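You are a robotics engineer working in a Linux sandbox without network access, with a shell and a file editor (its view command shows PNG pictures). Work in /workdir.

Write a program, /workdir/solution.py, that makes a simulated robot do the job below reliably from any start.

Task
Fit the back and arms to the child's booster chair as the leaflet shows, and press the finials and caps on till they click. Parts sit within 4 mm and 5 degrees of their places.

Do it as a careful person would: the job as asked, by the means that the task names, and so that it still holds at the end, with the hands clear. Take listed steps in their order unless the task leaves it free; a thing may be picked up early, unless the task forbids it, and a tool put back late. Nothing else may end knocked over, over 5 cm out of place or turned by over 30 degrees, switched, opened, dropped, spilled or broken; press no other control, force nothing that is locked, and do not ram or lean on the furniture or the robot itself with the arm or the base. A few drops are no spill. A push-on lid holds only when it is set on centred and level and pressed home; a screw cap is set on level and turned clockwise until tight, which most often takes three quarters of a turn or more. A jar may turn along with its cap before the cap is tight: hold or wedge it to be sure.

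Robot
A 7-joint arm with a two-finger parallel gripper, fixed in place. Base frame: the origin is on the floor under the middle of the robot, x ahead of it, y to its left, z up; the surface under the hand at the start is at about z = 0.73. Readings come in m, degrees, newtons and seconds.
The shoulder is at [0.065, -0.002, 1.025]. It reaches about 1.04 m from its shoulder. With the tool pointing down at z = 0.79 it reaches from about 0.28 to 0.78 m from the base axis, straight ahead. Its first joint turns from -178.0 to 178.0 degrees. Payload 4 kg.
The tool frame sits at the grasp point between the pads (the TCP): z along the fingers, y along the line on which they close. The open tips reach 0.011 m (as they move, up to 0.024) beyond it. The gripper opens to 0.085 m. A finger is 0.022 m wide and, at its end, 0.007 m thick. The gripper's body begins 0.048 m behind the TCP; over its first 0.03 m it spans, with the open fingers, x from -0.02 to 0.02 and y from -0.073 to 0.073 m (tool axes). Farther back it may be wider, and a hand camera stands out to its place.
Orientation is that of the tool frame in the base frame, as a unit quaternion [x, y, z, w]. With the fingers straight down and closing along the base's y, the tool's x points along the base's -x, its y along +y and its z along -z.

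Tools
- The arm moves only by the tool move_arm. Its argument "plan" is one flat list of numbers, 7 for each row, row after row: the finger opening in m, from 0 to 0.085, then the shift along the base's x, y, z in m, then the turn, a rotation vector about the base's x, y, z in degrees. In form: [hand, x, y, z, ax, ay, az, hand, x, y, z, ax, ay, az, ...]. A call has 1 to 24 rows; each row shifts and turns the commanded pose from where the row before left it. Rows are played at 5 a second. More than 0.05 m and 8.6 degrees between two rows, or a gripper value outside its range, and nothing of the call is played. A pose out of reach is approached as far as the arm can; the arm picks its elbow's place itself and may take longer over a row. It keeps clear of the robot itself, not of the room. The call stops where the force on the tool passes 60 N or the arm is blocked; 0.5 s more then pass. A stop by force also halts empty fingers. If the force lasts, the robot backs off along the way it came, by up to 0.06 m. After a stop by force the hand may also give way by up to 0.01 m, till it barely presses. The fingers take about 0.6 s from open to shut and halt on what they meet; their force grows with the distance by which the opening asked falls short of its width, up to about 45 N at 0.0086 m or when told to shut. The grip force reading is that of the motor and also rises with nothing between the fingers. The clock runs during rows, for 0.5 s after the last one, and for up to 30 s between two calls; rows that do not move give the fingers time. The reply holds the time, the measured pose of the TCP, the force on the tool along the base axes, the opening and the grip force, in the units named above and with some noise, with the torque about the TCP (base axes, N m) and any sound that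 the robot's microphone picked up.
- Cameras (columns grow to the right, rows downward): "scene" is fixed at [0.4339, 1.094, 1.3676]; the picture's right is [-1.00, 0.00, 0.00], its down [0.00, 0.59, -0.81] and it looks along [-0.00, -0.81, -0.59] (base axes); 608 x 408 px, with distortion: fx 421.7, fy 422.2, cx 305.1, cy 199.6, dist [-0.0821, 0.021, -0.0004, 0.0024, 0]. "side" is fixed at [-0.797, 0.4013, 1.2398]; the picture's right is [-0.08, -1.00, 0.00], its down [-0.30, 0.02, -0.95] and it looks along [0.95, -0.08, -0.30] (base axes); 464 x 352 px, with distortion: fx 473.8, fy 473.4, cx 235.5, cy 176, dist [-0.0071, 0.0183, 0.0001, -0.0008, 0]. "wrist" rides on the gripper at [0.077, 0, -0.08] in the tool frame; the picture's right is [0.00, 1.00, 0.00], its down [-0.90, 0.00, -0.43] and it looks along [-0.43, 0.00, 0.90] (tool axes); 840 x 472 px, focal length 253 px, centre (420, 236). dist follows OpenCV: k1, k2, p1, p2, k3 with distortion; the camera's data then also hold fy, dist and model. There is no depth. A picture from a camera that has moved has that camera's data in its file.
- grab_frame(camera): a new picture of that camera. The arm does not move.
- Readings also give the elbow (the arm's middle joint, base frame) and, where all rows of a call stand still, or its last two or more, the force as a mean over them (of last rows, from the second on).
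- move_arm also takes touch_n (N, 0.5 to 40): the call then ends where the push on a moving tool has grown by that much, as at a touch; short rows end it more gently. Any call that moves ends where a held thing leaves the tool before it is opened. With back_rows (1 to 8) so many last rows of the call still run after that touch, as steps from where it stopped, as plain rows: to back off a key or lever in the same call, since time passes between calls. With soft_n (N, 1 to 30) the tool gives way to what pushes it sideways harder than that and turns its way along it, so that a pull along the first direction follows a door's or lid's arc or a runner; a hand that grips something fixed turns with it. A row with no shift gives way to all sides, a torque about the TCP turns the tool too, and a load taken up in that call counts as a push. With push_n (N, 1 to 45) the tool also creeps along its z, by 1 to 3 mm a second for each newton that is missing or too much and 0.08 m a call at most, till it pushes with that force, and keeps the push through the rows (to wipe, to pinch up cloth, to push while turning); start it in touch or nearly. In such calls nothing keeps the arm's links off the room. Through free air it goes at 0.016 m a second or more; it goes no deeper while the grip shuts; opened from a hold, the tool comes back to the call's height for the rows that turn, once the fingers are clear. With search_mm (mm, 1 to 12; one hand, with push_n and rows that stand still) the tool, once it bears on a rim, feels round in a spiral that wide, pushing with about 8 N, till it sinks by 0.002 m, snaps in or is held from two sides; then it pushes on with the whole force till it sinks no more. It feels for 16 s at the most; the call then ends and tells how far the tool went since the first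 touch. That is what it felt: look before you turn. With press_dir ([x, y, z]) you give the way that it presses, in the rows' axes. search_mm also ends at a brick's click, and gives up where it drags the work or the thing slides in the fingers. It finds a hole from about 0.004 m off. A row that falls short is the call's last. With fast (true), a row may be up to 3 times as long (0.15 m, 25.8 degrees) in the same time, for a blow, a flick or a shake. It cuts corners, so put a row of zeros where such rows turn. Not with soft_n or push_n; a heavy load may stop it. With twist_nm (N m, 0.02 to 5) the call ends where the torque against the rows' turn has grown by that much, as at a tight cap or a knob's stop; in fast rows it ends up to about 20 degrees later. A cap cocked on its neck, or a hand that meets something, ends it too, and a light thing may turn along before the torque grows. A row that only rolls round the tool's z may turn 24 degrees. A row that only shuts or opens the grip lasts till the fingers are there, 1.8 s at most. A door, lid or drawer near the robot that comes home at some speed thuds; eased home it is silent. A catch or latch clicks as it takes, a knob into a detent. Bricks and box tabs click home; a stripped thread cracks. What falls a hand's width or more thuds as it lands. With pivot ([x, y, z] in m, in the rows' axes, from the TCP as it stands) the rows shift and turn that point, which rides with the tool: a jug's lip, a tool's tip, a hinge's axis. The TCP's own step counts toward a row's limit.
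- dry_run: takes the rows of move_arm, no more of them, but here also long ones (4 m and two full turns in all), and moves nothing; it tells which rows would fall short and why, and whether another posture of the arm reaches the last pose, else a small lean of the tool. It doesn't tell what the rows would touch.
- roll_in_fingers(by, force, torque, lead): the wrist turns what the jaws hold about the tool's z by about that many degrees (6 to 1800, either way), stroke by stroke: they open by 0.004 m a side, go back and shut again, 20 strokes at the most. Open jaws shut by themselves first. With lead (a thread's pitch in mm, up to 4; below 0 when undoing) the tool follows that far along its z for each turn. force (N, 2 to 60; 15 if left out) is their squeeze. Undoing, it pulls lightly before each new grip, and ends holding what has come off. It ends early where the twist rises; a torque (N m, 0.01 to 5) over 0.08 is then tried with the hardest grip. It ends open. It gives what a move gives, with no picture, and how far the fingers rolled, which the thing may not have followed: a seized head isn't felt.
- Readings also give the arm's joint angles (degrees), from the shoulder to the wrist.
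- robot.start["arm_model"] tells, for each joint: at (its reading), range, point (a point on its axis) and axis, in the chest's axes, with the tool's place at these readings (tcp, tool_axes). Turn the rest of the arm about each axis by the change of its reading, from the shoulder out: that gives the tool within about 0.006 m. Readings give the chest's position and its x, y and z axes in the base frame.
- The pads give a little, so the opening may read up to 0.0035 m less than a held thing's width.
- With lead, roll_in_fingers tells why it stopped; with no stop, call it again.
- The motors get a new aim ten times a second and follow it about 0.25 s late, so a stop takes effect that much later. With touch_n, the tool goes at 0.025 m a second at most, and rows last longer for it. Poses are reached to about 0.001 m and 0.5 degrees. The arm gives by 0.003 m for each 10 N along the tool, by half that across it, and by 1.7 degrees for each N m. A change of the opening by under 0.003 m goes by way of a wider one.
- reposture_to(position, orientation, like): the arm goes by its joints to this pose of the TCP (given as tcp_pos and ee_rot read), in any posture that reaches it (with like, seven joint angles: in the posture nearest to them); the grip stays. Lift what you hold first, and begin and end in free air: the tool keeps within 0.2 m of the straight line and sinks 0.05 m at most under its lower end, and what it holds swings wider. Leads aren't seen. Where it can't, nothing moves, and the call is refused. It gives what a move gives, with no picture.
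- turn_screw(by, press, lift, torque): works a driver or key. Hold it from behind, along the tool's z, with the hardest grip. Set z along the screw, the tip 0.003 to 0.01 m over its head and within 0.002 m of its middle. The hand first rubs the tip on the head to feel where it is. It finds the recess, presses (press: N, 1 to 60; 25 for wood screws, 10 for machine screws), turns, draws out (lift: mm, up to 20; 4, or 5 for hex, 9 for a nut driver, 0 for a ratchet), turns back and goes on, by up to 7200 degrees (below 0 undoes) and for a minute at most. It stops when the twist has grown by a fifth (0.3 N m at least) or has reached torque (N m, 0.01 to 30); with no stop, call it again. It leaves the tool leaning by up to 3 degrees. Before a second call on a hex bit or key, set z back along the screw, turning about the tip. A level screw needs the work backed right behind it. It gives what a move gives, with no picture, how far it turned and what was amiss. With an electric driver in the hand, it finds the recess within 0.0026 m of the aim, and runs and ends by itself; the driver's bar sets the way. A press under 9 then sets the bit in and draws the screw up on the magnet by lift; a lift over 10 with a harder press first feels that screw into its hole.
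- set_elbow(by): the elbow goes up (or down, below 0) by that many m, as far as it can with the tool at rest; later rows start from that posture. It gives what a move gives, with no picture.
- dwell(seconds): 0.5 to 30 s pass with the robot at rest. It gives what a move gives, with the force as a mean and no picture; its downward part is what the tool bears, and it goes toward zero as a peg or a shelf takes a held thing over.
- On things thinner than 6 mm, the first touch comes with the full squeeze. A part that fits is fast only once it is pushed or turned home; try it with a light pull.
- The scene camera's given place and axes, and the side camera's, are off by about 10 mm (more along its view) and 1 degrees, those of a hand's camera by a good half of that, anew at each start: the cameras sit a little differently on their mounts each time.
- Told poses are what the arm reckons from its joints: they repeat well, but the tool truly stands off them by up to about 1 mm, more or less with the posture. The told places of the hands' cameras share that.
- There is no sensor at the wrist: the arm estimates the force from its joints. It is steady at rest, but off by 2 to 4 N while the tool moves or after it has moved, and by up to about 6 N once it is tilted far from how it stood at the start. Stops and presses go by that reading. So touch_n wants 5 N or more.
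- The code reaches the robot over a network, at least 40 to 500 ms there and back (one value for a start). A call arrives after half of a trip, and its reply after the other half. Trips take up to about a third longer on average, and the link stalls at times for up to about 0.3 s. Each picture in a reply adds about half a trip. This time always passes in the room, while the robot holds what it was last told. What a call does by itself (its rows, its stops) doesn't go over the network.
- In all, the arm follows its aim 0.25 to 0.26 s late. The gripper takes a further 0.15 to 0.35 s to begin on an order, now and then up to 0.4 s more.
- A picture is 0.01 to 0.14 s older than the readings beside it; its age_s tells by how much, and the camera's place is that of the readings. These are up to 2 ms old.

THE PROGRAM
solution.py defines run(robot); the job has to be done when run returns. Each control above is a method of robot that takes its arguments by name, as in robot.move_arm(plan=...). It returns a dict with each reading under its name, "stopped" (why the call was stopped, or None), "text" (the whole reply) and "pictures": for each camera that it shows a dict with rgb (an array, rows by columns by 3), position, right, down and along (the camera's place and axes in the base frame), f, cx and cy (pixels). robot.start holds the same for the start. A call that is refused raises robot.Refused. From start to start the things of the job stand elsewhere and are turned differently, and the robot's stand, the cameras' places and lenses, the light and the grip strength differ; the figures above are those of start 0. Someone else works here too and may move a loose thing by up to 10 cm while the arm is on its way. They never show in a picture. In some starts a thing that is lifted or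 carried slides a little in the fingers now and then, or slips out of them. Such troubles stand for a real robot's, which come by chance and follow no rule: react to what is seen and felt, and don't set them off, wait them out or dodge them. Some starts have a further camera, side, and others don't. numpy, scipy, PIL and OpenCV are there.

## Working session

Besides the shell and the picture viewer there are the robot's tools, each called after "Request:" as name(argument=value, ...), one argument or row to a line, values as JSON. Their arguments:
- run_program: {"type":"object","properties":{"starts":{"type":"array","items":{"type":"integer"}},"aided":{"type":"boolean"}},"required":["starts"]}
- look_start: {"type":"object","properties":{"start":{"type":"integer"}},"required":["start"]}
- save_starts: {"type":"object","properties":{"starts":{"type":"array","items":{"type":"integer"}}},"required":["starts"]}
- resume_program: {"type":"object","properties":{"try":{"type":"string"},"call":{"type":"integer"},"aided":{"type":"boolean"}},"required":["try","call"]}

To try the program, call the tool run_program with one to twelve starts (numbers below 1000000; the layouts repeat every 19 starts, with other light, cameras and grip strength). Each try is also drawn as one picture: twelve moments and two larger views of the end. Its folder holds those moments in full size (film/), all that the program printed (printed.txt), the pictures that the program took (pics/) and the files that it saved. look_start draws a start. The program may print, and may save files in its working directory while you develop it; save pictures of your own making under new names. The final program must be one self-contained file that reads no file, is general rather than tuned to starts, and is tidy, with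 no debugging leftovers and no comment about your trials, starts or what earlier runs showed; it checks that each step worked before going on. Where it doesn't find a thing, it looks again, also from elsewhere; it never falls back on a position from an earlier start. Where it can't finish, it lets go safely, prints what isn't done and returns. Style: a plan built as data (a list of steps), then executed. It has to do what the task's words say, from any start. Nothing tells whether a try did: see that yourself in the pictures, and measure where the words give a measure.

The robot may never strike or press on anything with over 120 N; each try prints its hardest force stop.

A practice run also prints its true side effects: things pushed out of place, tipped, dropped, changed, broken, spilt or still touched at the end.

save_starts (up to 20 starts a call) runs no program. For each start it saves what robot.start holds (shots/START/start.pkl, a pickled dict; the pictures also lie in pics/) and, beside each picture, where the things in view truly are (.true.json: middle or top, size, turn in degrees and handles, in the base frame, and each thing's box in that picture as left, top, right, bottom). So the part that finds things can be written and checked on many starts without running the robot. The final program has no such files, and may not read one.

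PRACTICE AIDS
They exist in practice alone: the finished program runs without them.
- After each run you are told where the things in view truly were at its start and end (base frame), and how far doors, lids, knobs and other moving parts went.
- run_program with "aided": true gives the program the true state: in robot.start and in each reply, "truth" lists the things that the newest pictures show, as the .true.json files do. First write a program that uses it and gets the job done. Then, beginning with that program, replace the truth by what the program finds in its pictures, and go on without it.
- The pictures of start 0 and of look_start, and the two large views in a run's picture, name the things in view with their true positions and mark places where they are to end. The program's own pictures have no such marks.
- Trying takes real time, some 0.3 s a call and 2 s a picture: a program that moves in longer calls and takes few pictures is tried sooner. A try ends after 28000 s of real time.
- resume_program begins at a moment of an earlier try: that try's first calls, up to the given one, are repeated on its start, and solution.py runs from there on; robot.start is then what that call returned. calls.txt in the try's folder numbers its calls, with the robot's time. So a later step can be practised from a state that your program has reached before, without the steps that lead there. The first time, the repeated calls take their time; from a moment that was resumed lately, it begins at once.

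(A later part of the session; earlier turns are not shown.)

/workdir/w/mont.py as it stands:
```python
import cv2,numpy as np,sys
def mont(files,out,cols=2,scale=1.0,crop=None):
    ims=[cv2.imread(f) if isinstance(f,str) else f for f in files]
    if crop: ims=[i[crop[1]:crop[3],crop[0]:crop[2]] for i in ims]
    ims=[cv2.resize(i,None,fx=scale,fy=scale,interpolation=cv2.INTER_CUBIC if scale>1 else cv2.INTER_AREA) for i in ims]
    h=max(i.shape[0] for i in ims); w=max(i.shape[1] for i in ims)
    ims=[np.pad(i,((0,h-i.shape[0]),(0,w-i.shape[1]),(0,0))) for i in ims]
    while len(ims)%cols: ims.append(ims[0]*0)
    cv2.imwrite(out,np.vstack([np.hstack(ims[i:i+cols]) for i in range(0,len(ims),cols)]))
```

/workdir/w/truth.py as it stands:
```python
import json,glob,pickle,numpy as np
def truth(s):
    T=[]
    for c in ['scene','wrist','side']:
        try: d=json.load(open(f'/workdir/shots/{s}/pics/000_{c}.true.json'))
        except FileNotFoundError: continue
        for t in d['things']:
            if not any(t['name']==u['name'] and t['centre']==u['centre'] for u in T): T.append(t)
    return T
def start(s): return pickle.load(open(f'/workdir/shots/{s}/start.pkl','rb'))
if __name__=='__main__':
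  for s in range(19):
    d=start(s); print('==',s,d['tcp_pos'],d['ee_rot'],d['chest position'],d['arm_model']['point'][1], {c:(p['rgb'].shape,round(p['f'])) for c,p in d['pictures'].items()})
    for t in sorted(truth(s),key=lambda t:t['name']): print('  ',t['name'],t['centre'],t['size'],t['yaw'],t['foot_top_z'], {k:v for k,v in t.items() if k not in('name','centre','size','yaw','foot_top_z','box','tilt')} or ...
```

```bash
cd /workdir; cat src/f_world.py src/g_plan.py
```

```text
# --------------------------------------------------------------------------- what is where

SLIDE = np.array([0.006, 0.006, 0, 0, 0, 3.0])


class Thing:
    """A part; one that sits in or on a host moves with it."""

    def __init__(self, kind, pose, host=None):
        self.kind = kind
        self.put(pose, host)

    def put(self, pose, host=None):
        self.host, self.place = host, host.pose.inverse() * pose if host else pose

    @property
    def pose(self):
        return self.host.pose * self.place if self.host else self.place

    @property
    def balls(self):
        return self.pose.carry(self.kind.balls)

    def bounds(self, margin=0.0):
        balls = self.balls
        return (balls[:, :3] - balls[:, 3:]).min(0) - margin, (balls[:, :3] + balls[:, 3:]).max(0) + margin

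    def distance(self, points):
        return self.kind.distance(self.pose.local(points))


def disc(radius):
    return cv2.getStructuringElement(cv2.MORPH_ELLIPSE, (2 * radius + 1,) * 2)


class Ground:
    """The table: its edges, the low clutter on it, and what stands in the way beyond the work."""

    def __init__(self, views, things, shoulder):
        seat = things[0].pose.p
        self.chart = chart = Chart(views, seat, 0.7, 0.004)
        stack, middle = chart.stack(TABLE), chart.layer(TABLE + 0.01)
        known = np.min([t.distance(chart.points(TABLE + 0.005)) for t in things], axis=0)
        pale = np.where(stack.mean(-1) > -0.9, stack @ PALE, np.inf).min(0)
        seen, wood = np.isfinite(pale), np.clip((0.3 - pale) / 0.2, 0, 1)
        wood[known < 0.02] = 1
        offset = chart.xy - seat[:2]

        def border(angle, cells):
            """The sharpest end of the wood across this direction, as (sharpness, angle, distance)."""
            bins = np.clip(offset[cells] @ heading(angle)[:2] / chart.cell + 0.5, 0, 170).astype(int)
            share = np.bincount(bins, wood[cells], 171) / (np.bincount(bins, minlength=171) + 5)
            rest = np.bincount(bins, 1 - wood[cells], 171) / (np.bincount(bins, minlength=171) + 5)
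            step = np.convolve(share, np.ones(6) / 6)[:164] * np.convolve(rest, np.ones(6) / 6)[6:170]
            at = 25 + step[25:].argmax()
            return step[at], angle, (at + 0.5) * chart.cell

        near = seen & (np.linalg.norm(offset, axis=-1) < 0.5)
        _, facing, depth = max(border(bearing(shoulder - seat) + a, near) for a in np.arange(-50, 50, 1.0))
        inland, walled = depth - offset @ heading(facing)[:2], np.full(wood.shape, 1.0)
        for side in (-90, 90):
            sharpness, angle, length = border(facing + side, seen & (inland > 0.01) & (inland < 0.4))
            if sharpness > 0.45:
                walled = np.minimum(walled, length - offset @ heading(angle)[:2])
        on_table = (inland > 0.01) & (walled > 0.01) & (known > 0.03)
        foreign = self.patches(on_table & (middle @ PALE > 0.28) & (wood < 0.9) & (inland > 0.1), 4, 0.008)
        out = chart.xy - shoulder[:2]
        radius, sector = np.linalg.norm(out, axis=-1), np.degrees(np.arctan2(out[..., 1], out[..., 0]) + np.pi).astype(int)
        begins = np.full(361, np.inf)
        np.minimum.at(begins, sector[foreign], radius[foreign])
        dark = middle.mean(-1) - cv2.medianBlur(np.uint8(np.clip(100 * middle.mean(-1) + 128, 0, 255)), 75) / 100 + 1.28 < -0.3
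        self.clutter = self.signed(self.patches(on_table & dark & (abs(middle @ RED - 0.17) < 0.12) & ~foreign, 1, 0.012))
        self.wall = np.minimum(walled, self.signed(radius >= begins[sector])).astype(np.float32)
        self.edge = np.minimum(inland, self.wall).astype(np.float32)

    def patches(self, cells, grain, area):
        """The hulls of the large patches that these cells form, specks under the grain left out."""
        cells = cv2.morphologyEx(cells.astype(np.uint8), cv2.MORPH_OPEN, disc(grain))
        cells, hulls = cv2.morphologyEx(cells, cv2.MORPH_CLOSE, disc(5)), np.zeros_like(cells)
        for contour in cv2.findContours(cells, cv2.RETR_EXTERNAL, cv2.CHAIN_APPROX_SIMPLE)[0]:
            if cv2.contourArea(contour) * self.chart.cell ** 2 > area:
                cv2.fillConvexPoly(hulls, cv2.convexHull(contour), 1)
        return hulls > 0

    def signed(self, cells):
        """Distance to these cells, below zero within them."""
        outside, inside = (cv2.distanceTransform(m.astype(np.uint8), cv2.DIST_L2, 5) for m in (~cells, cells))
        return (np.minimum(outside, 250) - inside - np.sign(outside - inside) / 2) * np.float32(self.chart.cell)

    def distance(self, points):
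        wall, clutter = (self.chart.read(grid, points) for grid in (self.wall, self.clutter))
        height = points[..., 2] - TABLE
        return np.min([wall + 0.012, height, np.maximum(clutter, height - 0.025)], axis=0)

    def inland(self, points):
        """How far these places are from the table's edge and from clutter."""
        return np.minimum(self.chart.read(self.edge, points), self.chart.read(self.clutter, points))


class World:
    def __init__(self):
        self.things, self.mount = [], np.zeros(6)
        self.seat = self.rack = self.ground = None

    def all(self, kind):
        return [t for t in self.things if t.kind is kind]

    def guests(self, host):
        return [t for t in self.things if t.host is host]

    def clearance(self, balls, ignoring=()):
        """The least gap between the balls (last axis but one) and anything else."""
        points = balls[..., :3]
        gaps = self.ground.distance(points)
        for thing in self.things:
            if thing not in ignoring:
                low, high = thing.bounds(0.09)
                near = ((points > low) & (points < high)).all(-1)
                gaps[near] = np.minimum(gaps[near], thing.distance(points[near]))
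        return np.minimum((gaps - balls[..., 3]).min(-1), 0.04)

    def hiders(self, *ignoring):
        return np.vstack([t.balls for t in self.things if t not in ignoring] + [np.zeros((0, 4))])

    def fit(self, thing, views, doubt=SLIDE, reach=0.006, guess=None, shade=0.0):
        guess = guess or thing.pose
        sunk = thing.host in (self.seat, self.rack) and thing.host is not None and thing.kind.balls[0, 2] < 0
        return Fit(thing.kind, guess, views, doubt * (1 if thing.kind.period else np.r_[np.ones(5), 0]), reach,
                   self.hiders(thing, thing.host), guess.p[2] + 0.002 if sunk else 0.0, shade=shade)

    def find_seat(self, chart):
        fits = []
        for _, cushion in chart.search(SEAT.signs, SEAT_TOP, SEAT.period, most=2):
            for quarter in range(4):
                guess = cushion.nudged([0, 0, 0, 0, 0, 90 * quarter]).nudged([0, 0.018, 0, 0, 0, 0])
                fits.append(Fit(SEAT, guess, chart.views, 2 * SLIDE, 0.012, mount=None if self.mount.any() else self.mount))
                for view in chart.views:
                    view.pose = view.told.nudged(self.mount)
        best = max(fits, key=lambda fit: fit.support, default=None)
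        if best is None or best.support < 0.5:
            return False
        if self.seat is None:
            self.seat = Thing(SEAT, best.pose)
            self.things.append(self.seat)
        self.seat.put(best.pose)
        return True

    def calibrate(self, views):
        """Puts the wrist camera's place right, so that all views agree on the seat."""
        for reach in (0.015, 0.005):
            fit = Fit(SEAT, self.seat.pose, views, 2 * SLIDE, reach, mount=self.mount)
            self.mount = fit.mount
            self.seat.put(fit.pose)
        return fit.support > 0.6

    def find_rack(self, chart):
        """Finds the rack by the pegs that still stand in it."""
        if self.rack is None:
            self.rack = Thing(RACK, Pose())
            self.pegs = [Thing(kind, Pose(np.array([x, y, 0]) * MM), self.rack) for kind, x, y in RACK_HOLES]
            self.things += [self.rack, *self.pegs]
        pegs, before = self.guests(self.rack), self.rack.pose
        signs = rack_signs([peg in pegs for peg in self.pegs])
        for _, guess in chart.search(signs, RACK_TOP, RACK.period, self.seat.distance(chart.points(RACK_TOP)) > 0.03, 3):
            self.rack.put(guess)
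            if self.fit_rack(chart.views, 0.008) > 0.4 and self.fit_rack(chart.views, 0.004) > 0.55:
                return True
        self.rack.put(before)
        return False

    def fit_rack(self, views, reach, shade=0.0):
        pegs = self.guests(self.rack)
        fits = [self.fit(peg, views, reach=reach, shade=shade) for peg in pegs]
        weights = np.array([fit.support for fit in fits]) ** 2 + 1e-6
        known, seen = (np.array([complex(*item.pose.p[:2]) for item in items]) for items in (pegs, fits))
        a, b = np.average(known, weights=weights), np.average(seen, weights=weights)
        angle = np.angle(np.sum(weights * (seen - b) * np.conj(known - a)) + 1e-4, deg=True)
        pose = self.rack.pose.turned(turn([0, 0, angle]), np.array([a.real, a.imag, 0]))
        self.rack.put(pose.shifted([(b - a).real, (b - a).imag, 0]))
        return np.mean([fit.support for fit in fits])

    def find_loose(self, kind, chart, z=TABLE):
        """The best place for one more part of this kind, lying as it should; None if there is none."""
        places, fits = chart.points(z + 0.012), []
        allowed = np.min([t.distance(places) for t in self.things], axis=0) > 0.008
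        if self.ground:
            allowed &= self.ground.inland(places) > -0.004
        for score, guess in chart.search(kind.signs, z, kind.period, allowed, 6):
            for yaw in (0, 180)[:2 if kind is ARMREST else 1]:
                thing = Thing(kind, guess.nudged([0, 0, 0, 0, 0, yaw]))
                fit = self.fit(thing, chart.views, reach=0.003, guess=self.fit(thing, chart.views, reach=0.009).pose)
                if fit.support > 0.65 and score > 0.45:
                    fits.append((fit.support + score / 2, fit.pose))
        return max(fits, key=lambda f: f[0])[1] if fits else None


# --------------------------------------------------------------------------- choosing grasps and ways

TIP_GAP = 0.002
DETOURS = np.array([(reach * np.sin(a), reach * np.cos(a), rise) for rise in (0, 0.025, 0.06, 0.1, 0.15, 0.2, 0.26)
                    for reach, count in ((0, 1), (0.05, 8), (0.12, 8), (0.22, 8)) for a in np.arange(count) * np.pi / 4])[1:]


# A way to move a thing: the tool in its axes before and after the fingers shut, and where it lands.
Choice = namedtuple("Choice", "cost thing grasp hold target", defaults=[None] * 3)


class Planner:
    def __init__(self, world, kin):
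        self.world, self.kin = world, kin

    def strain(self, poses, rise):
        """How awkward these tool poses are for the arm, also when raised; infinite if out of reach."""
        slack = np.minimum(self.kin.slack(poses), self.kin.slack(poses.raised(rise)))
        return np.where(slack > 0, 3 * (1 - np.minimum(slack, 1)) ** 2 + (self.kin.joints(poses)[6] / 130) ** 2, np.inf)

    def cost(self, poses, opening, rise, ignoring=()):
        """The strain, and how tight it is for the open hand on its way down to these poses."""
        cost, body = self.strain(poses, rise), hand_balls(opening)
        body, fine = body[body[:, 2] < fingertip(opening) - 0.01], np.isfinite(cost)
        if fine.any():
            gaps = np.min([self.world.clearance(poses[fine].raised(dz).carry(body), ignoring) for dz in (0, 0.02, 0.045)], 0)
            cost[fine] += np.where(gaps > 0.002, (np.maximum(0.01 - gaps, 0) / 0.003) ** 2, np.inf)
        return cost

    def picks(self, thing):
        """The cost, grasp and hold of each way to take the thing as it lies."""
        grip = thing.kind.grip
        poses, holds = (thing.pose * grip.spins[None] * ways[:, None] for ways in (grip.grasps, grip.holds))
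        tips = np.array([[x, y, fingertip(grip.width), 0] for x in (-0.011, 0.011) for y in np.array([-1, 1]) * grip.opening / 2])
        lift = np.maximum(TABLE + TIP_GAP - poses.carry(tips)[..., 2].min(-1), 0)
        costs = self.cost(poses.raised(lift), grip.opening, 0.05) + grip.costs[:, None]
        ways = np.nonzero(costs.min(1) < np.inf)[0]
        best = ways, costs[ways].argmin(1)
        return costs[best], *(thing.pose.inverse() * tool.raised(lift)[best] for tool in (poses, holds))

    def places(self, thing, holds, target, rise):
        """The costs of setting the thing down at the target, for each hold and spin."""
        grip, foot = thing.kind.grip, target(thing.kind.balls[:8, :3])
        poses = target * grip.spins[None] * holds[:, None]
        costs = self.cost(poses, grip.opening, rise, [thing])
        hiders = self.world.hiders(thing, self.world.seat) + [0, 0, 0, 0.002]
        for at in zip(*np.nonzero(costs < 10)):
            costs[at] += 4 * behind(hiders, poses[at](CAMERA), foot + 0.022 * UP).mean()
        return costs

    def choose(self, thing, target, rise):
        costs, grasps, holds = self.picks(thing)
        if not len(costs):
            return Choice(np.inf, thing)
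        costs = costs[:, None] + self.places(thing, holds, target, rise)
        way, spin = np.unravel_index(costs.argmin(), costs.shape)
        return Choice(costs.min(), thing, grasps[way], holds[way], target * thing.kind.grip.spins[spin])


class Route:
    """The quickest clear way for the hand (body, as balls) from start to goal, by up to two detour points.

    Its legs are straight in polar poses; rows are shorter where it is tight."""

    def __init__(self, world, kin, start, goal, body, ignoring=()):
        self.world, self.kin, self.body, self.ignoring = world, kin, body, ignoring
        self.ends = gather([start, goal])
        self.gaps, self.least = world.clearance(self.ends.carry(body), ignoring), min(0.0, *kin.slack(self.ends)) - 0.01
        first, last = kin.polar(start), kin.polar(goal)
        for self.margin in (0.016, 0.007):
            for stops in self.ways(first, last):
                legs = [self.leg(a, b) for a, b in zip(stops, stops[1:])]
                if all(legs):
                    self.rows = [pose for leg in legs for pose in leg + leg[-1:]][:-1]
                    return
        raise Trouble("there is no clear way")

    def ways(self, first, last):
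        """The stops of ways that look clear at a few places, the quickest first."""
        yield [first, last]
        a, b = self.detours(first), self.detours(last)
        out, home = (self.length(end, vias) + 1.5 * (np.arange(len(vias)) > 0) for end, vias in ((first, a), (last, b)))
        order = np.argsort(out[:, None] + self.length(a[:, None], b[None]) + home, axis=None)
        for batch in range(0, min(len(order), 6000), 150):
            pairs = np.column_stack(np.unravel_index(order[batch:batch + 150], (len(a), len(b))))
            for i, j in pairs[self.looks_clear(a[pairs[:, 0]], b[pairs[:, 1]])]:
                yield [first] + [a[i]] * bool(i) + [b[j]] * bool(j) + [last]

    def detours(self, end):
        """One end of the way and the points round it; the hand leans outward where it has to for reach."""
        kin, vias = self.kin, end + np.pad(DETOURS * [np.degrees(1 / end[1]), 1, 1], ((0, 0), (0, 3)))
        for _ in range(4):
            vias[norm(kin.wrist(kin.pose(vias))) > kin.upper + kin.fore - 0.015, 4:] += 7 * heading(end[3])[:2]
        return np.vstack([end, vias[self.looks_clear(np.tile(end, (len(vias), 1)), vias)]])

    def looks_clear(self, a, b):
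        left = np.arange(len(a))
        for share in (0.5, 0.2, 0.8, 1.0, 0.35, 0.65, 0.1, 0.9):
            if len(left):
                left = left[self.room(a[left] + share * (b[left] - a[left])) >= 0]
        return left

    def room(self, polars):
        """The clearance at these poses; below zero where it is less than is wanted there."""
        poses = self.kin.pose(polars)
        wanted = np.minimum(self.margin, (self.gaps - 0.002 + 0.15 * norm(poses.p[:, None] - self.ends.p)).min(1))
        clear = self.world.clearance(poses.carry(self.body), self.ignoring)
        return np.where((clear >= wanted) & (self.kin.slack(poses) > self.least), np.maximum(clear, 0), -1)

    @staticmethod
    def length(a, b):
        """How many rows a leg takes at full speed."""
        d, radius = b - a, (a[..., 1] + b[..., 1]) / 2
        shift = np.hypot(np.radians(d[..., 0]) * radius, norm(d[..., 1:3]))
        return np.maximum(shift / 0.046, np.hypot(d[..., 0] + d[..., 3], norm(d[..., 4:])) / 8.0)

    def leg(self, a, b):
        rows = self.length(a, b)
        shares = np.linspace(0, 1, int(5 * rows) + 2)
        clear = self.room(a + np.outer(shares, b - a))
        if clear.min() < 0:
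            return None
        pace = np.cumsum(np.r_[0, np.maximum(1, 0.025 / np.maximum(clear[1:], 0.006))]) * shares[1] * rows
        shares = np.interp(np.linspace(0, pace[-1], int(pace[-1]) + 2)[1:], pace, shares)
        return list(self.kin.pose(a + np.outer(shares, b - a)))
```

```bash
cd /workdir; cat src/h_job.py w/tail.py w/lib.py w/build.sh
```

```text
# --------------------------------------------------------------------------- the work

IN_FINGERS = np.array([0.001, 0.001, 0.0004, 1.2, 2.5, 1.0])
SETTLED = np.array([0.004, 0.004, 0.0007, 0.15, 0.15, 2.0])
LEANING = np.array([0.0003, 0.0003, 0.0005, 1.0, 1.0, 0])


class Fitter:
    def __init__(self, robot):
        self.robot, self.arm, self.world = robot, Arm(robot), World()
        self.kin, self.planner = self.arm.kin, Planner(self.world, self.arm.kin)

    @property
    def held(self):
        return next(iter(self.world.guests(self.arm)), None)

    def look(self):
        return View(self.arm.picture(), self.world.mount, self.arm.pose, self.arm.gap)

    def travel(self, goal, opening=None):
        arm, held = self.arm, self.held
        arm.raise_elbow()
        arm.opening = arm.opening if opening is None else opening
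        body = [hand_balls(arm.gap), held.place.carry(held.kind.balls) if held else hand_balls(arm.opening)]
        arm.move(*Route(self.world, self.kin, arm.aim, goal, np.vstack(body), [held]).rows)

    # ---- finding things

    def survey(self):
        """Finds the seat, the table round it and all the parts."""
        arm, world, kin = self.arm, self.world, self.kin
        views = [View(picture, *((world.mount, arm.pose, arm.gap) if name == "wrist" else ()))
                 for name, picture in self.robot.start["pictures"].items()]
        found = []
        for view in views:
            chart = Chart([view], kin.shoulder, 0.95, 0.008)
            found += chart.search(SEAT.signs, SEAT_TOP, SEAT.period, abs(apart(chart.xy, kin.shoulder) - 0.65) < 0.3, 1)
        seat = max(found, key=lambda f: f[0])[1].p
        out, radius = kin.outward(seat), min(apart(seat, kin.shoulder) - 0.03, 0.61)
        arm.face(out)
        views = []
        arm.opening = 0.0
        for side, *polar in [(-20, 0.41, 1.08, 0, 15, 0), (-17, 0.55, 1.08, 0, 30, 0), (20, 0.55, 1.08, 0, 30, 0),
                             (22, 0.41, 1.08, 0, 15, 0), (0, radius, 1.01, -70, 0, 0)]:
            arm.move(kin.pose([out + side, *polar]))
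            views.append(self.look())
        if not (world.find_seat(Chart(views[1:3], seat, 0.2, 0.005)) and world.calibrate(views)):
            raise Trouble("the seat was not found")
        if not world.find_rack(Chart(views, world.seat.pose.p, 0.52, 0.004)):
            raise Trouble("the rack was not found")
        world.ground = Ground(views, world.things, kin.shoulder)
        self.travel(kin.pose([out, radius + 0.03, 0.91, 60, 0, 0]), 0.085)
        views.append(self.look())
        world.calibrate(views)
        world.fit_rack(views, 0.004)
        chart = Chart(views, world.seat.pose.p, 0.52, 0.004)
        for kind in (RAIL, ARMREST, ARMREST, FINIAL, FINIAL, CAP, CAP):
            pose = world.find_loose(kind, chart)
            if pose:
                world.things.append(Thing(kind, pose))
        world.ground = Ground(views, world.things, kin.shoulder)

    def check_seat(self, view):
        """Puts the seat's place right; gives its pose as this view has it."""
        seat = self.world.seat
        fit = self.world.fit(seat, [view], SETTLED, 0.005)
        if fit.support < 0.4:
            raise Trouble("the seat is not where it was")
        seat.put(Pose.flat(at_height(fit.pose.p, SEAT_TOP), fit.pose.yaw))
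        return fit.pose

    # ---- taking and setting down

    def take(self, choice):
        arm, world, thing = self.arm, self.world, choice.thing
        grip = thing.kind.grip
        pick = thing.pose * choice.grasp
        over = thing.bounds()[1][2] + 0.012 + fingertip(grip.opening) - pick.p[2]
        self.travel(pick.raised(max(over, 0.04)), grip.opening)
        view = self.look()
        if thing.host is world.rack:
            world.fit_rack([view], 0.004, 0.5)
        fit = world.fit(thing, [view], LEANING if thing.host else SLIDE, shade=0.5 * bool(thing.host))
        if fit.support < 0.3:
            raise Trouble(f"the {thing.kind.name} is not where it was")
        thing.put(fit.pose, thing.host)
        pick = fit.pose * choice.grasp
        if arm.feel(pick.raised(max(over, 0.04) - 0.004), pick, step=0.005):
            raise Trouble(f"the hand met something on its way to the {thing.kind.name}")
        arm.grip(0.0)
        if abs(arm.gap - grip.width) > 0.0035:
            raise Trouble(f"the {thing.kind.name} is not between the fingers")
        thing.put(arm.pose * choice.hold.inverse(), arm)
        arm.move(arm.aim.raised(0.04), step=0.014)

    def tool_for(self, pose):
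        """The tool pose that brings the held part to this pose; a round one may keep its spin."""
        held = self.held
        now = self.arm.aim * held.place
        R = pose.R if held.kind.period else turn_onto(now.R[:, 2], pose.R[:, 2]) @ now.R
        return Pose(pose.p, R) * held.place.inverse()

    def check_held(self, view, floor, slides=()):
        """Puts right how the part sits in the fingers; it may also have slid down by one of these lengths."""
        held, pads = self.held, self.arm.pose.nudged([0, 0, 0.014, 0, 0, 0])
        fits = [Fit(held.kind, held.pose.raised(-slide), [view], IN_FINGERS * [1, 1, 3 if slide else 1, 1, 1, 1], 0.005,
                    self.world.hiders(held), floor, frame=pads, shade=0.5) for slide in (0, *slides)]
        fit = max(fits, key=lambda fit: fit.support + fit.ends + 0.25 * (fit is fits[0]))
        if fit.support > 0.35:
            held.put(fit.pose, self.arm)
        return fit

    def lower(self, place):
        """Brings the held part down into its place on the seat, lining it up stage by stage."""
        arm, held = self.arm, self.held
        stages, stage, misses = held.kind.stages, 0, 0
        while True:
            view = self.look()
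            target = self.check_seat(view) * place
            self.check_held(view, target.p[2] + 0.002, () if stage or misses else np.arange(6, 19, 3) * MM)
            next_lift = stages[stage + 1] if stage + 1 < len(stages) else -0.004
            over = self.tool_for(target.raised(stages[stage]))
            touched = arm.feel(over, over, self.tool_for(target.raised(next_lift)))
            lift = held.pose.p[2] - target.p[2]
            if lift < stages[-1] - 0.009:
                return
            if touched:
                misses += 1
                if lift > stages[-1] and not held.kind.period:
                    held.put(held.pose.raised(stages[-1] - 0.004 - lift), arm)
                    stage = len(stages) - 1
                if misses > 5:
                    raise Trouble(f"the {held.kind.name} does not go into its place")
                arm.move(arm.aim.raised(0.004))
            else:
                stage += 1

    def let_go(self, host):
        arm, held = self.arm, self.held
        held.put(held.pose, host)
        arm.grip(held.kind.grip.opening)
        arm.move(arm.aim.raised(max(held.bounds()[1][2] + 0.008 + fingertip(arm.opening) - arm.aim.p[2], 0.03)), step=0.02)

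    def fit(self, kind, *place):
        """Fetches a part of this kind and fits it to the seat at x, y, z (mm) and yaw."""
        world, seat = self.world, self.world.seat
        place = Pose.flat(np.array(place[:3]) * MM, place[3])
        spare = [thing for thing in world.all(kind) if thing.host is not seat]
        choice = min((self.planner.choose(thing, seat.pose * place, kind.stages[0]) for thing in spare), key=lambda c: c.cost)
        if choice.cost == np.inf:
            raise Trouble(f"no way to bring the {kind.name} to its place")
        self.take(choice)
        thing = choice.thing
        self.travel(choice.target.raised(kind.stages[0]) * thing.place.inverse())
        self.lower(seat.pose.inverse() * choice.target)
        self.press(thing)
        self.let_go(seat)
        self.verify(thing, place)

    def press(self, thing):
        arm, clicks = self.arm, self.arm.clicks
        for newtons in (15.0, 25.0, 38.0) if thing.kind in (FINIAL, CAP) else (15.0,):
            arm.feel(arm.aim.raised(-0.018), newtons=newtons, step=0.002)
            if arm.clicks > clicks:
                break

    def verify(self, thing, place):
        view = self.look()
        target = self.check_seat(view) * place
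        thing.put(Pose(target.p, thing.pose.R if thing.kind.period else target.R), self.world.seat)
        fit = self.world.fit(thing, [view], np.array([0.002, 0.002, 0.003, 2, 2, 2]), 0.004, shade=0.5)
        return fit


PLAN = ([(Fitter.survey,)]
        + [(Fitter.fit, BACK_POST, x, 92, 0, 0) for x in (-108, 108)]
        + [(Fitter.fit, ARM_POST, x, -58, 0, 0) for x in (-108, 108)]
        + [(Fitter.fit, ARMREST, x, 10.2, 75, 90) for x in (-108, 108)]
        + [(Fitter.fit, SPINDLE, x, 92, 0, 0) for x in (0, -36, 36, -72, 72)]
        + [(Fitter.fit, RAIL, 0, 92, 151, 0)]
        + [(Fitter.fit, FINIAL, x, 92, 185, 0) for x in (-108, 108)]
        + [(Fitter.fit, CAP, x, -58, 87, 0) for x in (-108, 108)])


def run(robot):
    fitter = Fitter(robot)
    for action, *arguments in PLAN:
        action(fitter, *arguments)


# ======================= DEV TAIL (not part of the final program) =======================
import pickle, time as _time, traceback, os
np.set_printoptions(suppress=True, linewidth=200)
KINDS = {k.name: k for k in list(globals().values()) if isinstance(k, Kind)}
class Dev:
    calls = 0; pics = []; states = []; f = None; job = None; t = 0.0
def dlog(*a):
    print(f"[{Dev.calls:3d} {Dev.t:5.1f}]", *a, file=Dev.f, flush=True)
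def mm(v): return np.round(np.asarray(v) * 1000, 1)
def dpose(a, b):
    """b relative to a, in a's axes: mm and degrees"""
    return np.r_[mm(a.local(b.p)), np.round(turn_between(a.R, b.R) @ a.R, 1)]
def snapshot(job):
    w = job.world; T = w.things
    host = lambda t: None if t.host is None else 'arm' if t.host is job.arm else T.index(t.host)
    d = dict(kin=job.kin.__dict__, mount=w.mount, aim=(job.arm.aim.p, job.arm.aim.R), opening=job.arm.opening, call=Dev.calls,
             tool=(job.arm.pose.p, job.arm.pose.R), gap=job.arm.gap,
             things=[(t.kind.name, t.place.p, t.place.R, host(t), {k: v for k, v in t.__dict__.items() if isinstance(v, (bool, int, float, str))}) for t in T])
    return d
def restore(job, d, ground):
    w = job.world; w.mount = d['mount']; w.things[:] = [Thing(KINDS[n], Pose(p, R)) for n, p, R, h, x in d['things']]
    for t, (n, p, R, h, x) in zip(w.things, d['things']):
        t.host = None if h is None else job.arm if h == 'arm' else w.things[h]; t.__dict__.update(x)
    w.seat = next(iter(w.all(SEAT)), None); w.rack = next(iter(w.all(RACK)), None)
    w.pegs = [t for t in w.things if t.kind in (BACK_POST, ARM_POST, SPINDLE)]
    if ground:
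        G = w.ground = Ground.__new__(Ground); G.wall, G.edge, G.clutter, c = ground; G.chart = Chart([], c + 0.7, 0.7, 0.004)
    job.arm.aim = Pose(*d['aim']); job.arm.opening = d['opening']
def dump():
    G = Dev.job.world.ground
    pickle.dump(dict(pics=Dev.pics, states=Dev.states, ground=G and (G.wall, G.edge, G.clutter, G.chart.corner)), open('dev.pkl', 'wb'))
class Spy:
    def __init__(s, robot): s.r = robot; s.start = robot.start; s.Refused = robot.Refused
    def __getattr__(s, name):
        def call(**k):
            Dev.calls += 1
            r = getattr(s.r, name)(**k); Dev.t = r.get('time', Dev.t)
            if name == 'grab_frame':
                Dev.pics.append(dict(cam={a: b for a, b in r['pictures'][k['camera']].items() if a != 'rgb'}, camera=k['camera'], state=snapshot(Dev.job),
                                     png=cv2.imencode('.png', np.asarray(r['pictures'][k['camera']]['rgb']))[1], truth=r.get('truth'),
                                     tool=(r.get('tcp_pos'), r.get('ee_rot'), r.get('finger_gap'))))
                dlog('PIC', len(Dev.pics) - 1, k['camera'])
            else:
                ex = [l.replace('the force on the tool changed by as much as was asked', 'TOUCH')[:140] for l in r['text'].splitlines() if not l.startswith(('time', 'tcp', 'ee_', 'force', 'wrist_t', 'finger', 'joint', 'elbow', 'chest', 'mean'))]
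                o = {a: b for a, b in k.items() if a not in ('plan', 'position', 'orientation', 'like')}
                P = Pose(r['tcp_pos'], Rotation.from_quat(r['ee_rot']).as_matrix())
                dlog(' ', name[:4], len(k.get('plan', [])) // 7, o or '', np.round(Dev.job.kin.polar(P), 4)[1:3], np.round(Dev.job.kin.polar(P)[[0, 3, 4, 5]]).astype(int), 'F', r['force'], 'T', r['wrist_torque'], 'gap', mm(r['finger_gap']), *ex)
            return r
        return call
_Fit = Fit.__init__
def _fit(self, kind, guess, views, *a, **k):
    _Fit(self, kind, guess, views, *a, **k)
    if Dev.f and len(views) == 1 and Dev.job.world.ground and not Dev.quiet and not k.get('frame'):
        dlog('    fit', kind.name, 'held' if k.get('frame') else '', f"sup {self.support:.2f} n {self.count}", dpose(guess, self.pose), f"lean {self.pose.lean:.1f}")
Fit.__init__ = _fit; Dev.quiet = False
def _hush(cls, name):
    f = getattr(cls, name)
    def g(*a, **k):
        was, Dev.quiet = Dev.quiet, True
        try: r = f(*a, **k)
        finally: Dev.quiet = was
        if not was: dlog('   ', name, r if not isinstance(r, Pose) else np.round(r.p, 3))
        return r
    setattr(cls, name, g)
for _n in ('fit_rack', 'find_loose', 'find_rack', 'find_seat'): _hush(World, _n)
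_ch = Fitter.check_held
def _check_held(self, *a, **k):
    t = self.held; before = t.pose; fit = _ch(self, *a, **k); pads = self.arm.pose.nudged([0, 0, 0.014, 0, 0, 0]); g = before.local(pads.p)
    dlog('    held', t.kind.name, f"sup {fit.support:.2f} ends {fit.ends:.2f} n {fit.count} pads", mm((t.pose(g) - pads.p) @ pads.R), 'origin', mm((t.pose.p - before.p) @ pads.R), np.round(turn_between(before.R, t.pose.R) @ pads.R, 1), f"lean {t.pose.lean:.1f} z {t.pose.p[2]:.4f}")
    return fit
Fitter.check_held = _check_held
def _trace(name):
    f = getattr(Fitter, name)
    def g(self, *a, **k):
        show = lambda x: x.name if isinstance(x, Kind) else x.kind.name if isinstance(x, Thing) else f"cost {x.cost:.1f} {x.thing.kind.name}" if isinstance(x, Choice) else '' if isinstance(x, (Pose, View)) else x
        Dev.states.append(dict(name=name, step=Dev.step, **snapshot(self)))
        dlog('==', name, f"(state {len(Dev.states) - 1})", *map(show, a))
        try: return f(self, *a, **k)
        except Trouble as e: dlog('!! ', name, e); raise
    setattr(Fitter, name, g)
for _n in ('survey', 'fit', 'take', 'lower', 'press', 'let_go', 'verify', 'pull', 'put_aside', 'search', 'recover', 'inspect', 'prepare'):
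    if hasattr(Fitter, _n): _trace(_n)
def begin(robot, resume=None):
    Dev.f = open('dev.txt', 'w'); Dev.step = 0
    if resume:
        D = pickle.load(open(f'/workdir/runs/{resume[0]}/dev.pkl', 'rb')); d = D['states'][resume[1]]
        Kinematics.__init__ = lambda s, st: s.__dict__.update(d['kin']); Dev.calls = d['call']; Dev.step = d['step']
    Dev.job = job = Fitter(Spy(robot))
    if resume: restore(job, d, D['ground'])
    return job
def dev_run(robot, resume=None, last=99):
    job = begin(robot, resume)
    try:
        for Dev.step in range(Dev.step, min(len(PLAN), last + 1)):
            PLAN[Dev.step][0].__get__(job) and getattr(job, PLAN[Dev.step][0].__name__)(*PLAN[Dev.step][1:])
        print('finished', Dev.t)
    except Exception as e:
        dlog(traceback.format_exc()); print('failed at step', Dev.step, Dev.t, repr(e))
    finally: dump()
import sys,glob,pickle,json,os,time
sys.path.insert(0,'/workdir/w')
from mont import mont
from truth import truth,start
SRC=sorted(glob.glob('/workdir/src/*.py'))
import numpy as np; np.set_printoptions(suppress=True,linewidth=170)
for _f in SRC: exec(compile(open(_f).read(),_f,'exec'))
def mkview(l,mount=np.zeros(6)):
    v=View(l['pic'],mount,Pose(l['p'],l['R']),l['gap']); v.rgb=l['pic']['rgb']; v.name=l['name']; v.gap=l['gap']; return v
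def load(f): return pickle.load(open(f,'rb'))
def survey(s,mount=np.zeros(6)):
    D=load(sorted(glob.glob(f'/workdir/runs/0[01][08]_start{s}/log.pkl'))[-1])
    return {l['name']:mkview(l,mount) for l in D['log']},D['start']
SV=[12,13,7,8,9,11,14,15,16,2,5,17]
def tr(s,n): return [t for t in truth(s%19) if n in t['name']]
def draw(view,items,k=3,pad=20,box=None,size=None,mask=True):
    """items: (kind,pose)"""
    E=[]
    for kind,pose in items:
        P,n,t=kind.edges(pose.local(view.pose.p)); E.append(view.pixels(pose(P)))
    E=np.vstack(E); H,W=view.rgb.shape[:2]
    if box is None:
        I=E[(E[:,0]>0)&(E[:,0]<W)&(E[:,1]>0)&(E[:,1]<H)]
        if not len(I): I=np.array([[0,0],[W,H]])
        box=(max(int(I[:,0].min()-pad),0),max(int(I[:,1].min()-pad),0),min(int(I[:,0].max()+pad),W),min(int(I[:,1].max()+pad),H))
    if size: k=min(size[0]/(box[2]-box[0]),size[1]/(box[3]-box[1]))
    im=view.rgb[box[1]:box[3],box[0]:box[2],::-1].copy()
    if mask: im[view.free[box[1]:box[3],box[0]:box[2]]<0.5,0]|=64
    im=cv2.resize(im,None,fx=k,fy=k,interpolation=cv2.INTER_CUBIC)
    for p in (E-box[:2]+0.5)*k-0.5:
        if abs(p).max()<1e4: cv2.circle(im,(int(p[0]*16),int(p[1]*16)),14,(0,255,0),-1,cv2.LINE_AA,4)
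    return im
def world_of(s):
    d=load('/workdir/w/worlds.pkl')[s]; K=Kinematics(start(s)); W=World(); kinds={k.name:k for k in globals().values() if isinstance(k,Kind)}
    for n,p,R,h in d['things']:
        t=Thing(kinds[n],Pose(p,R),W.rack if h else None); W.things.append(t)
        if n=='seat': W.seat=t
        if n=='rack': W.rack=t
    W.pegs=W.guests(W.rack)
    G=W.ground=Ground.__new__(Ground); G.wall,G.edge,G.clutter,c=d['ground']; G.chart=Chart([],c+0.7,0.7,0.004)
    return W,K
KINDS={k.name:k for k in list(globals().values()) if isinstance(k,Kind)}
class FakeArm: pass
def dev(run):
    f=glob.glob(f'/workdir/runs/{run}*/dev.pkl'); assert len(f)==1,f
    return load(f[0])
def devworld(D,d):
    W=World(); W.mount=d['mount']; A=FakeArm(); A.pose=Pose(*d['tool']); A.gap=d['gap']; W.arm=A
    W.things=[Thing(KINDS[n],Pose(p,R)) for n,p,R,h,x in d['things']]
    for t,(n,p,R,h,x) in zip(W.things,d['things']): t.host=None if h is None else A if h=='arm' else W.things[h]; t.__dict__.update(x)
    W.seat=next(iter(W.all(SEAT)),None); W.rack=next(iter(W.all(RACK)),None); W.held=next(iter(W.guests(A)),None)
    W.pegs=[t for t in W.things if t.kind in (BACK_POST,ARM_POST,SPINDLE)]
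    if D['ground']:
        G=W.ground=Ground.__new__(Ground); G.wall,G.edge,G.clutter,c=D['ground']; G.chart=Chart([],c+0.7,0.7,0.004)
    W.kin=Kinematics.__new__(Kinematics); W.kin.__dict__.update(d['kin'])
    return W
def devview(D,i,mount=None):
    P=D['pics'][i]; pic=dict(P['cam'],rgb=cv2.imdecode(P['png'],1)); W=devworld(D,P['state'])
    if P['tool'][0] is not None: W.arm.pose=Pose(P['tool'][0],Rotation.from_quat(P['tool'][1]).as_matrix())
    v=View(pic,W.mount if mount is None else mount,W.arm.pose,W.arm.gap) if P['camera']=='wrist' else View(pic)
    v.rgb=pic['rgb']; return v,W
#!/bin/bash
# usage: build.sh 'python for run(robot) body'
cd /workdir; cat src/*.py w/tail.py > solution.py
if [ -f "$1" ]; then cat "$1" >> solution.py; else printf 'def run(robot):\n    %s\n' "${1:-dev_run(robot)}" >> solution.py; fi
python3 -c "import runpy; runpy.run_path('solution.py')" && wc -l src/*.py | tail -1
```

```bash
cd /workdir; ls runs | tail -20; grep -n "" runs/017_start9/dev.txt | sed -n 20,120p | cut -c1-210
```

```text
010_start15
010_start16
010_start2
010_start7
010_start8
010_start9
011_start9
012_start9
013_start9
014_start9
015_start14
015_start9
016_start14
016_start2
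016_start4
016_start9
017_start11
017_start14
017_start2
017_start9
20:[ 15  30.9]     find_loose [0.712 0.219 0.73 ]
21:[ 15  30.9]     find_loose [0.238 0.607 0.73 ]
22:[ 15  30.9]     find_loose [0.376 0.621 0.73 ]
23:[ 15  30.9]     find_loose [0.596 0.463 0.73 ]
24:[ 15  30.9]     find_loose [0.121 0.454 0.73 ]
25:[ 15  30.9]     find_loose [0.21  0.485 0.73 ]
26:[ 15  30.9]     find_loose [0.26  0.279 0.73 ]
27:[ 15  30.9] == fit (state 1) back post -108 92 0 0
28:[ 15  30.9] == take (state 2) cost 0.0 back post
29:[ 16  45.0]   move 17  [0.627  0.9869] [ 25 -26   0   0] F [-0.9, 0.6, 2.9] T [-0.1, -0.16, 0.0] gap 32.8
30:[ 17  45.0] PIC 6 wrist
31:[ 17  45.0]     fit_rack 0.6983688262187342
32:[ 17  45.0]     fit back post  sup 0.78 n 123 [-0.   0.   0.  -0.1 -0.1  0. ] lean 0.2
33:[ 18  49.2]   move 15 {'touch_n': 8.0} [0.6274 0.9124] [ 25 -26   0   0] F [-0.5, 0.3, 3.6] T [-0.07, 0.01, 0.03] gap 32.8
34:[ 19  50.5]   move 1  [0.6275 0.9134] [ 25 -26   0   0] F [-0.4, 1.1, 3.7] T [-0.14, 0.0, 0.01] gap 14.8
35:[ 20  51.8]   move 3  [0.6272 0.9532] [ 25 -26   0   0] F [0.1, 0.9, 0.1] T [-0.1, 0.12, -0.04] gap 14.8
36:[ 21  55.2]   move 12  [0.6366 0.9741] [58  4  0  0] F [-0.6, -0.8, 3.1] T [0.13, -0.07, 0.04] gap 14.8
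37:[ 21  55.2] == lower (state 3) 
38:[ 22  55.2] PIC 7 wrist
39:[ 22  55.2]     fit seat  sup 0.86 n 351 [-0.3 -0.2  0.3  0.   0.  -0. ] lean 0.0
40:[ 22  55.2]     held back post sup 0.60 ends 0.51 n 114 pads [ 1.1 -0.4  0.2] origin [-4.5 -2.8  0.1] [ 0.9 -2.2 -0. ] lean 2.4 z 0.8151
41:[ 23  58.0]   move 8 {'touch_n': 8.0} [0.6347 0.9574] [58  4  2  1] F [-1.3, -0.9, 2.7] T [0.19, -0.19, 0.04] gap 14.8
42:[ 24  58.0] PIC 8 wrist
43:[ 24  58.0]     fit seat  sup 0.82 n 336 [ 0.2  0.2  0.4  0.  -0.   0. ] lean 0.0
44:[ 24  58.0]     held back post sup 0.57 ends 0.56 n 124 pads [-0.2  0.5  0. ] origin [0.3 0.9 0. ] [-0.2  0.2  0. ] lean 0.2 z 0.7983
45:[ 25  60.3]   move 9 {'touch_n': 8.0} [0.6351 0.9537] [58  4  2  1] F [-0.1, 0.0, 3.5] T [-0.02, 0.01, -0.03] gap 14.8 stopped in row 6: TOUCH; the commanded pose now lies on the row's line, as far along as 
46:[ 26  61.4]   move 1  [0.6354 0.9577] [58  4  2  1] F [-0.5, 0.5, 0.8] T [-0.04, -0.09, -0.07] gap 14.8
47:[ 27  61.4] PIC 9 wrist
48:[ 27  61.4]     fit seat  sup 0.82 n 340 [ 0.  -0.1  0.3  0.  -0.   0. ] lean 0.0
49:[ 27  61.4]     held back post sup 0.64 ends 0.49 n 115 pads [0.7 0.2 0.2] origin [1.4 0.7 0.2] [-0.2  0.3 -0. ] lean 0.3 z 0.7985
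50:[ 28  64.2]   move 9 {'touch_n': 8.0} [0.6344 0.9331] [58  4  1  0] F [-0.7, 1.3, 5.5] T [-0.13, -0.14, 0.06] gap 14.8
51:[ 28  64.2] == press (state 4) back post
52:[ 29  66.8]   move 10 {'touch_n': 15.0} [0.6356 0.9252] [58  4  2  0] F [-0.7, 1.0, 19.8] T [-0.21, -0.05, 0.08] gap 14.8
53:[ 29  66.8] == let_go (state 5) seat
54:[ 30  68.5]   move 1  [0.6354 0.9251] [58  4  2  0] F [0.8, 1.8, 4.9] T [-0.23, 0.11, 0.07] gap 32.8
55:[ 31  70.2]   move 5  [0.6339 0.9941] [58  4  2  0] F [-1.5, 0.3, 3.2] T [-0.03, -0.22, -0.07] gap 32.8
56:[ 31  70.2] == verify (state 6) back post 
57:[ 32  70.2] PIC 10 wrist
58:[ 32  70.2]     fit seat  sup 0.81 n 376 [ 0.3 -0.1 -0.2  0.1 -0.  -0. ] lean 0.1
59:[ 32  70.2]     fit back post  sup 0.79 n 121 [ 0.4 -1.1 -3.4  0.3  0.1 -0. ] lean 0.4
60:[ 32  70.2] == fit (state 7) back post 108 92 0 0
61:[ 32  70.2] == take (state 8) cost 0.0 back post
62:[ 33  74.0]   move 11  [0.6127 0.9877] [30  0  0  0] F [0.9, 0.5, 2.4] T [-0.08, 0.04, 0.0] gap 32.8
63:[ 34  74.0] PIC 11 wrist
64:[ 34  74.0]     fit_rack 0.5545481216299171
65:[ 34  74.0]     fit back post  sup 0.67 n 118 [-0.  -0.  -0.   0.1 -0.1 -0. ] lean 0.2
66:[ 35  78.1]   move 15 {'touch_n': 8.0} [0.6116 0.9134] [30  0  0  0] F [-1.5, 1.4, 3.5] T [-0.12, -0.2, 0.01] gap 32.8
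67:[ 36  79.4]   move 1  [0.6118 0.9134] [30  0  0  0] F [-1.1, 0.6, 3.2] T [-0.03, -0.13, -0.01] gap 14.8
68:[ 37  80.6]   move 3  [0.6119 0.9531] [30  0  0  0] F [-1.2, 0.2, 2.4] T [0.02, -0.18, -0.05] gap 14.8
69:[ 38  82.7]   move 5  [0.6318 0.9752] [38 -6  0  0] F [-0.3, -1.2, 1.0] T [0.19, -0.02, -0.02] gap 14.8
70:[ 38  82.7] == lower (state 9) 
71:[ 39  82.7] PIC 12 wrist
72:[ 39  82.7]     fit seat  sup 0.85 n 329 [-0.1 -0.1  0.2  0.  -0.  -0. ] lean 0.0
73:[ 39  82.7]     held back post sup 0.58 ends 0.43 n 114 pads [ 2.6 -1.   0.5] origin [-3.6 -0.4  0.4] [-0.2 -2.4 -0. ] lean 2.8 z 0.8159
74:[ 40  85.4]   move 8 {'touch_n': 8.0} [0.628  0.9579] [38 -6  2  0] F [-1.7, -0.5, 1.9] T [0.05, -0.22, 0.05] gap 14.8
75:[ 41  85.4] PIC 13 wrist
76:[ 41  85.4]     fit seat  sup 0.82 n 331 [ 0.1  0.   0.2 -0.  -0.   0. ] lean 0.0
77:[ 41  85.4]     held back post sup 0.65 ends 0.47 n 114 pads [-0.7  0.2 -0.1] origin [ 0.3  1.1 -0.1] [-0.4  0.4 -0. ] lean 0.4 z 0.7986
78:[ 42  87.7]   move 9 {'touch_n': 8.0} [0.6294 0.9537] [38 -6  2 -1] F [1.2, -0.2, 2.6] T [-0.01, 0.28, 0.03] gap 14.8 stopped in row 7: TOUCH; the commanded pose now lies on the row's line, as far along as t
79:[ 43  88.7]   move 1  [0.6297 0.958 ] [38 -6  2 -1] F [-1.6, 0.7, 1.3] T [-0.09, -0.2, -0.06] gap 14.8
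80:[ 44  88.7] PIC 14 wrist
81:[ 44  88.7]     fit seat  sup 0.83 n 319 [ 0.1 -0.   0.2  0.   0.   0. ] lean 0.0
82:[ 44  88.7]     held back post sup 0.66 ends 0.48 n 114 pads [ 0.  -0.1  0.1] origin [-1.2 -0.9  0.1] [ 0.3 -0.5  0. ] lean 0.7 z 0.7986
83:[ 45  90.9]   move 9 {'touch_n': 8.0} [0.6285 0.9535] [38 -6  2  0] F [0.0, -1.4, 2.9] T [0.12, 0.09, -0.02] gap 14.8 stopped in row 6: TOUCH; the commanded pose now lies on the row's line, as far along as t
84:[ 46  91.7]   move 1  [0.6288 0.9578] [38 -6  3  0] F [-0.7, -0.8, 1.6] T [0.11, -0.01, -0.12] gap 14.8
85:[ 47  91.7] PIC 15 wrist
86:[ 47  91.7]     fit seat  sup 0.82 n 318 [ 0.1 -0.1  0.3  0.  -0.   0. ] lean 0.0
87:[ 47  91.7]     held back post sup 0.68 ends 0.51 n 112 pads [-0.2  0.7  0. ] origin [-1.2  0.1  0. ] [ 0.2 -0.4  0. ] lean 0.5 z 0.7984
88:[ 48  94.0]   move 9 {'touch_n': 8.0} [0.6296 0.9535] [38 -6  3  0] F [-1.3, 0.6, 3.2] T [-0.15, -0.01, -0.05] gap 14.8 stopped in row 6: TOUCH; the commanded pose now lies on the row's line, as far along as
89:[ 49  94.9]   move 1  [0.6295 0.9578] [38 -6  3  0] F [0.1, 0.6, 0.7] T [-0.08, 0.15, -0.1] gap 14.8
90:[ 50  94.9] PIC 16 wrist
91:[ 50  94.9]     fit seat  sup 0.81 n 325 [-0.2  0.2  0.2 -0.  -0.  -0.1] lean 0.0
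92:[ 50  94.9]     held back post sup 0.65 ends 0.37 n 107 pads [ 0.3 -0.4  0.2] origin [-1.5 -0.1  0.1] [-0.1 -0.7 -0. ] lean 0.7 z 0.7982
93:[ 51  97.1]   move 9 {'touch_n': 8.0} [0.6292 0.9535] [38 -6  4  0] F [-0.8, 1.0, 2.2] T [-0.2, -0.13, -0.06] gap 14.8 stopped in row 6: TOUCH; the commanded pose now lies on the row's line, as far along as 
94:[ 52  98.0]   move 1  [0.628  0.9575] [38 -6  4  0] F [0.2, 0.1, 1.9] T [0.03, 0.05, -0.13] gap 14.8
95:[ 53  98.0] PIC 17 wrist
96:[ 53  98.0]     fit seat  sup 0.81 n 326 [ 0.  -0.1 -0.   0.  -0.   0. ] lean 0.0
97:[ 53  98.0]     held back post sup 0.64 ends 0.59 n 103 pads [-0.1  0.   0.1] origin [-2.2 -0.5 -0. ] [ 0.2 -0.8  0. ] lean 0.7 z 0.7978
98:[ 54 100.3]   move 9 {'touch_n': 8.0} [0.6273 0.9524] [38 -6  4  0] F [0.0, -1.1, 3.3] T [0.12, 0.1, 0.02] gap 14.8 stopped in row 6: TOUCH; the commanded pose now lies on the row's line, as far along as the
99:[ 55 101.2]   move 1  [0.6273 0.9572] [38 -6  5  0] F [-0.7, 0.7, 1.1] T [-0.1, -0.03, -0.07] gap 14.8
100:[ 56 101.2] PIC 18 wrist
101:[ 56 101.2]     fit seat  sup 0.82 n 313 [-0.2 -0.1  0.2  0.  -0.  -0. ] lean 0.0
102:[ 56 101.2]     held back post sup 0.59 ends 0.54 n 105 pads [-0.2 -0.3  0. ] origin [-1.5 -0.2 -0. ] [-0.1 -0.5 -0. ] lean 0.5 z 0.7975
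103:[ 57 103.5]   move 9 {'touch_n': 8.0} [0.6286 0.953 ] [38 -6  5  0] F [-0.2, 0.7, 5.0] T [-0.15, 0.07, 0.01] gap 14.8 stopped in row 7: TOUCH; the commanded pose now lies on the row's line, as far along as 
104:[ 57 103.5] !!  lower the back post does not go into its place
105:[ 57 103.5] !!  fit the back post does not go into its place
106:[ 57 103.5] Traceback (most recent call last):
107:  File "solution.py", line 1289, in dev_run
108:    PLAN[Dev.step][0].__get__(job) and getattr(job, PLAN[Dev.step][0].__name__)(*PLAN[Dev.step][1:])
109:                                       ~~~~~~~~~~~~~~~~~~~~~~~~~~~~~~~~~~~~~~~~^^^^^^^^^^^^^^^^^^^^^
110:  File "solution.py", line 1272, in g
111:    try: return f(self, *a, **k)
112:                ~^^^^^^^^^^^^^^^
113:  File "solution.py", line 1159, in fit
114:    self.lower(seat.pose.inverse() * choice.target)
115:    ~~~~~~~~~~^^^^^^^^^^^^^^^^^^^^^^^^^^^^^^^^^^^^^
116:  File "solution.py", line 1272, in g
117:    try: return f(self, *a, **k)
118:                ~^^^^^^^^^^^^^^^
119:  File "solution.py", line 1137, in lower
120:    raise Trouble(f"the {held.kind.name} does not go into its place")
```

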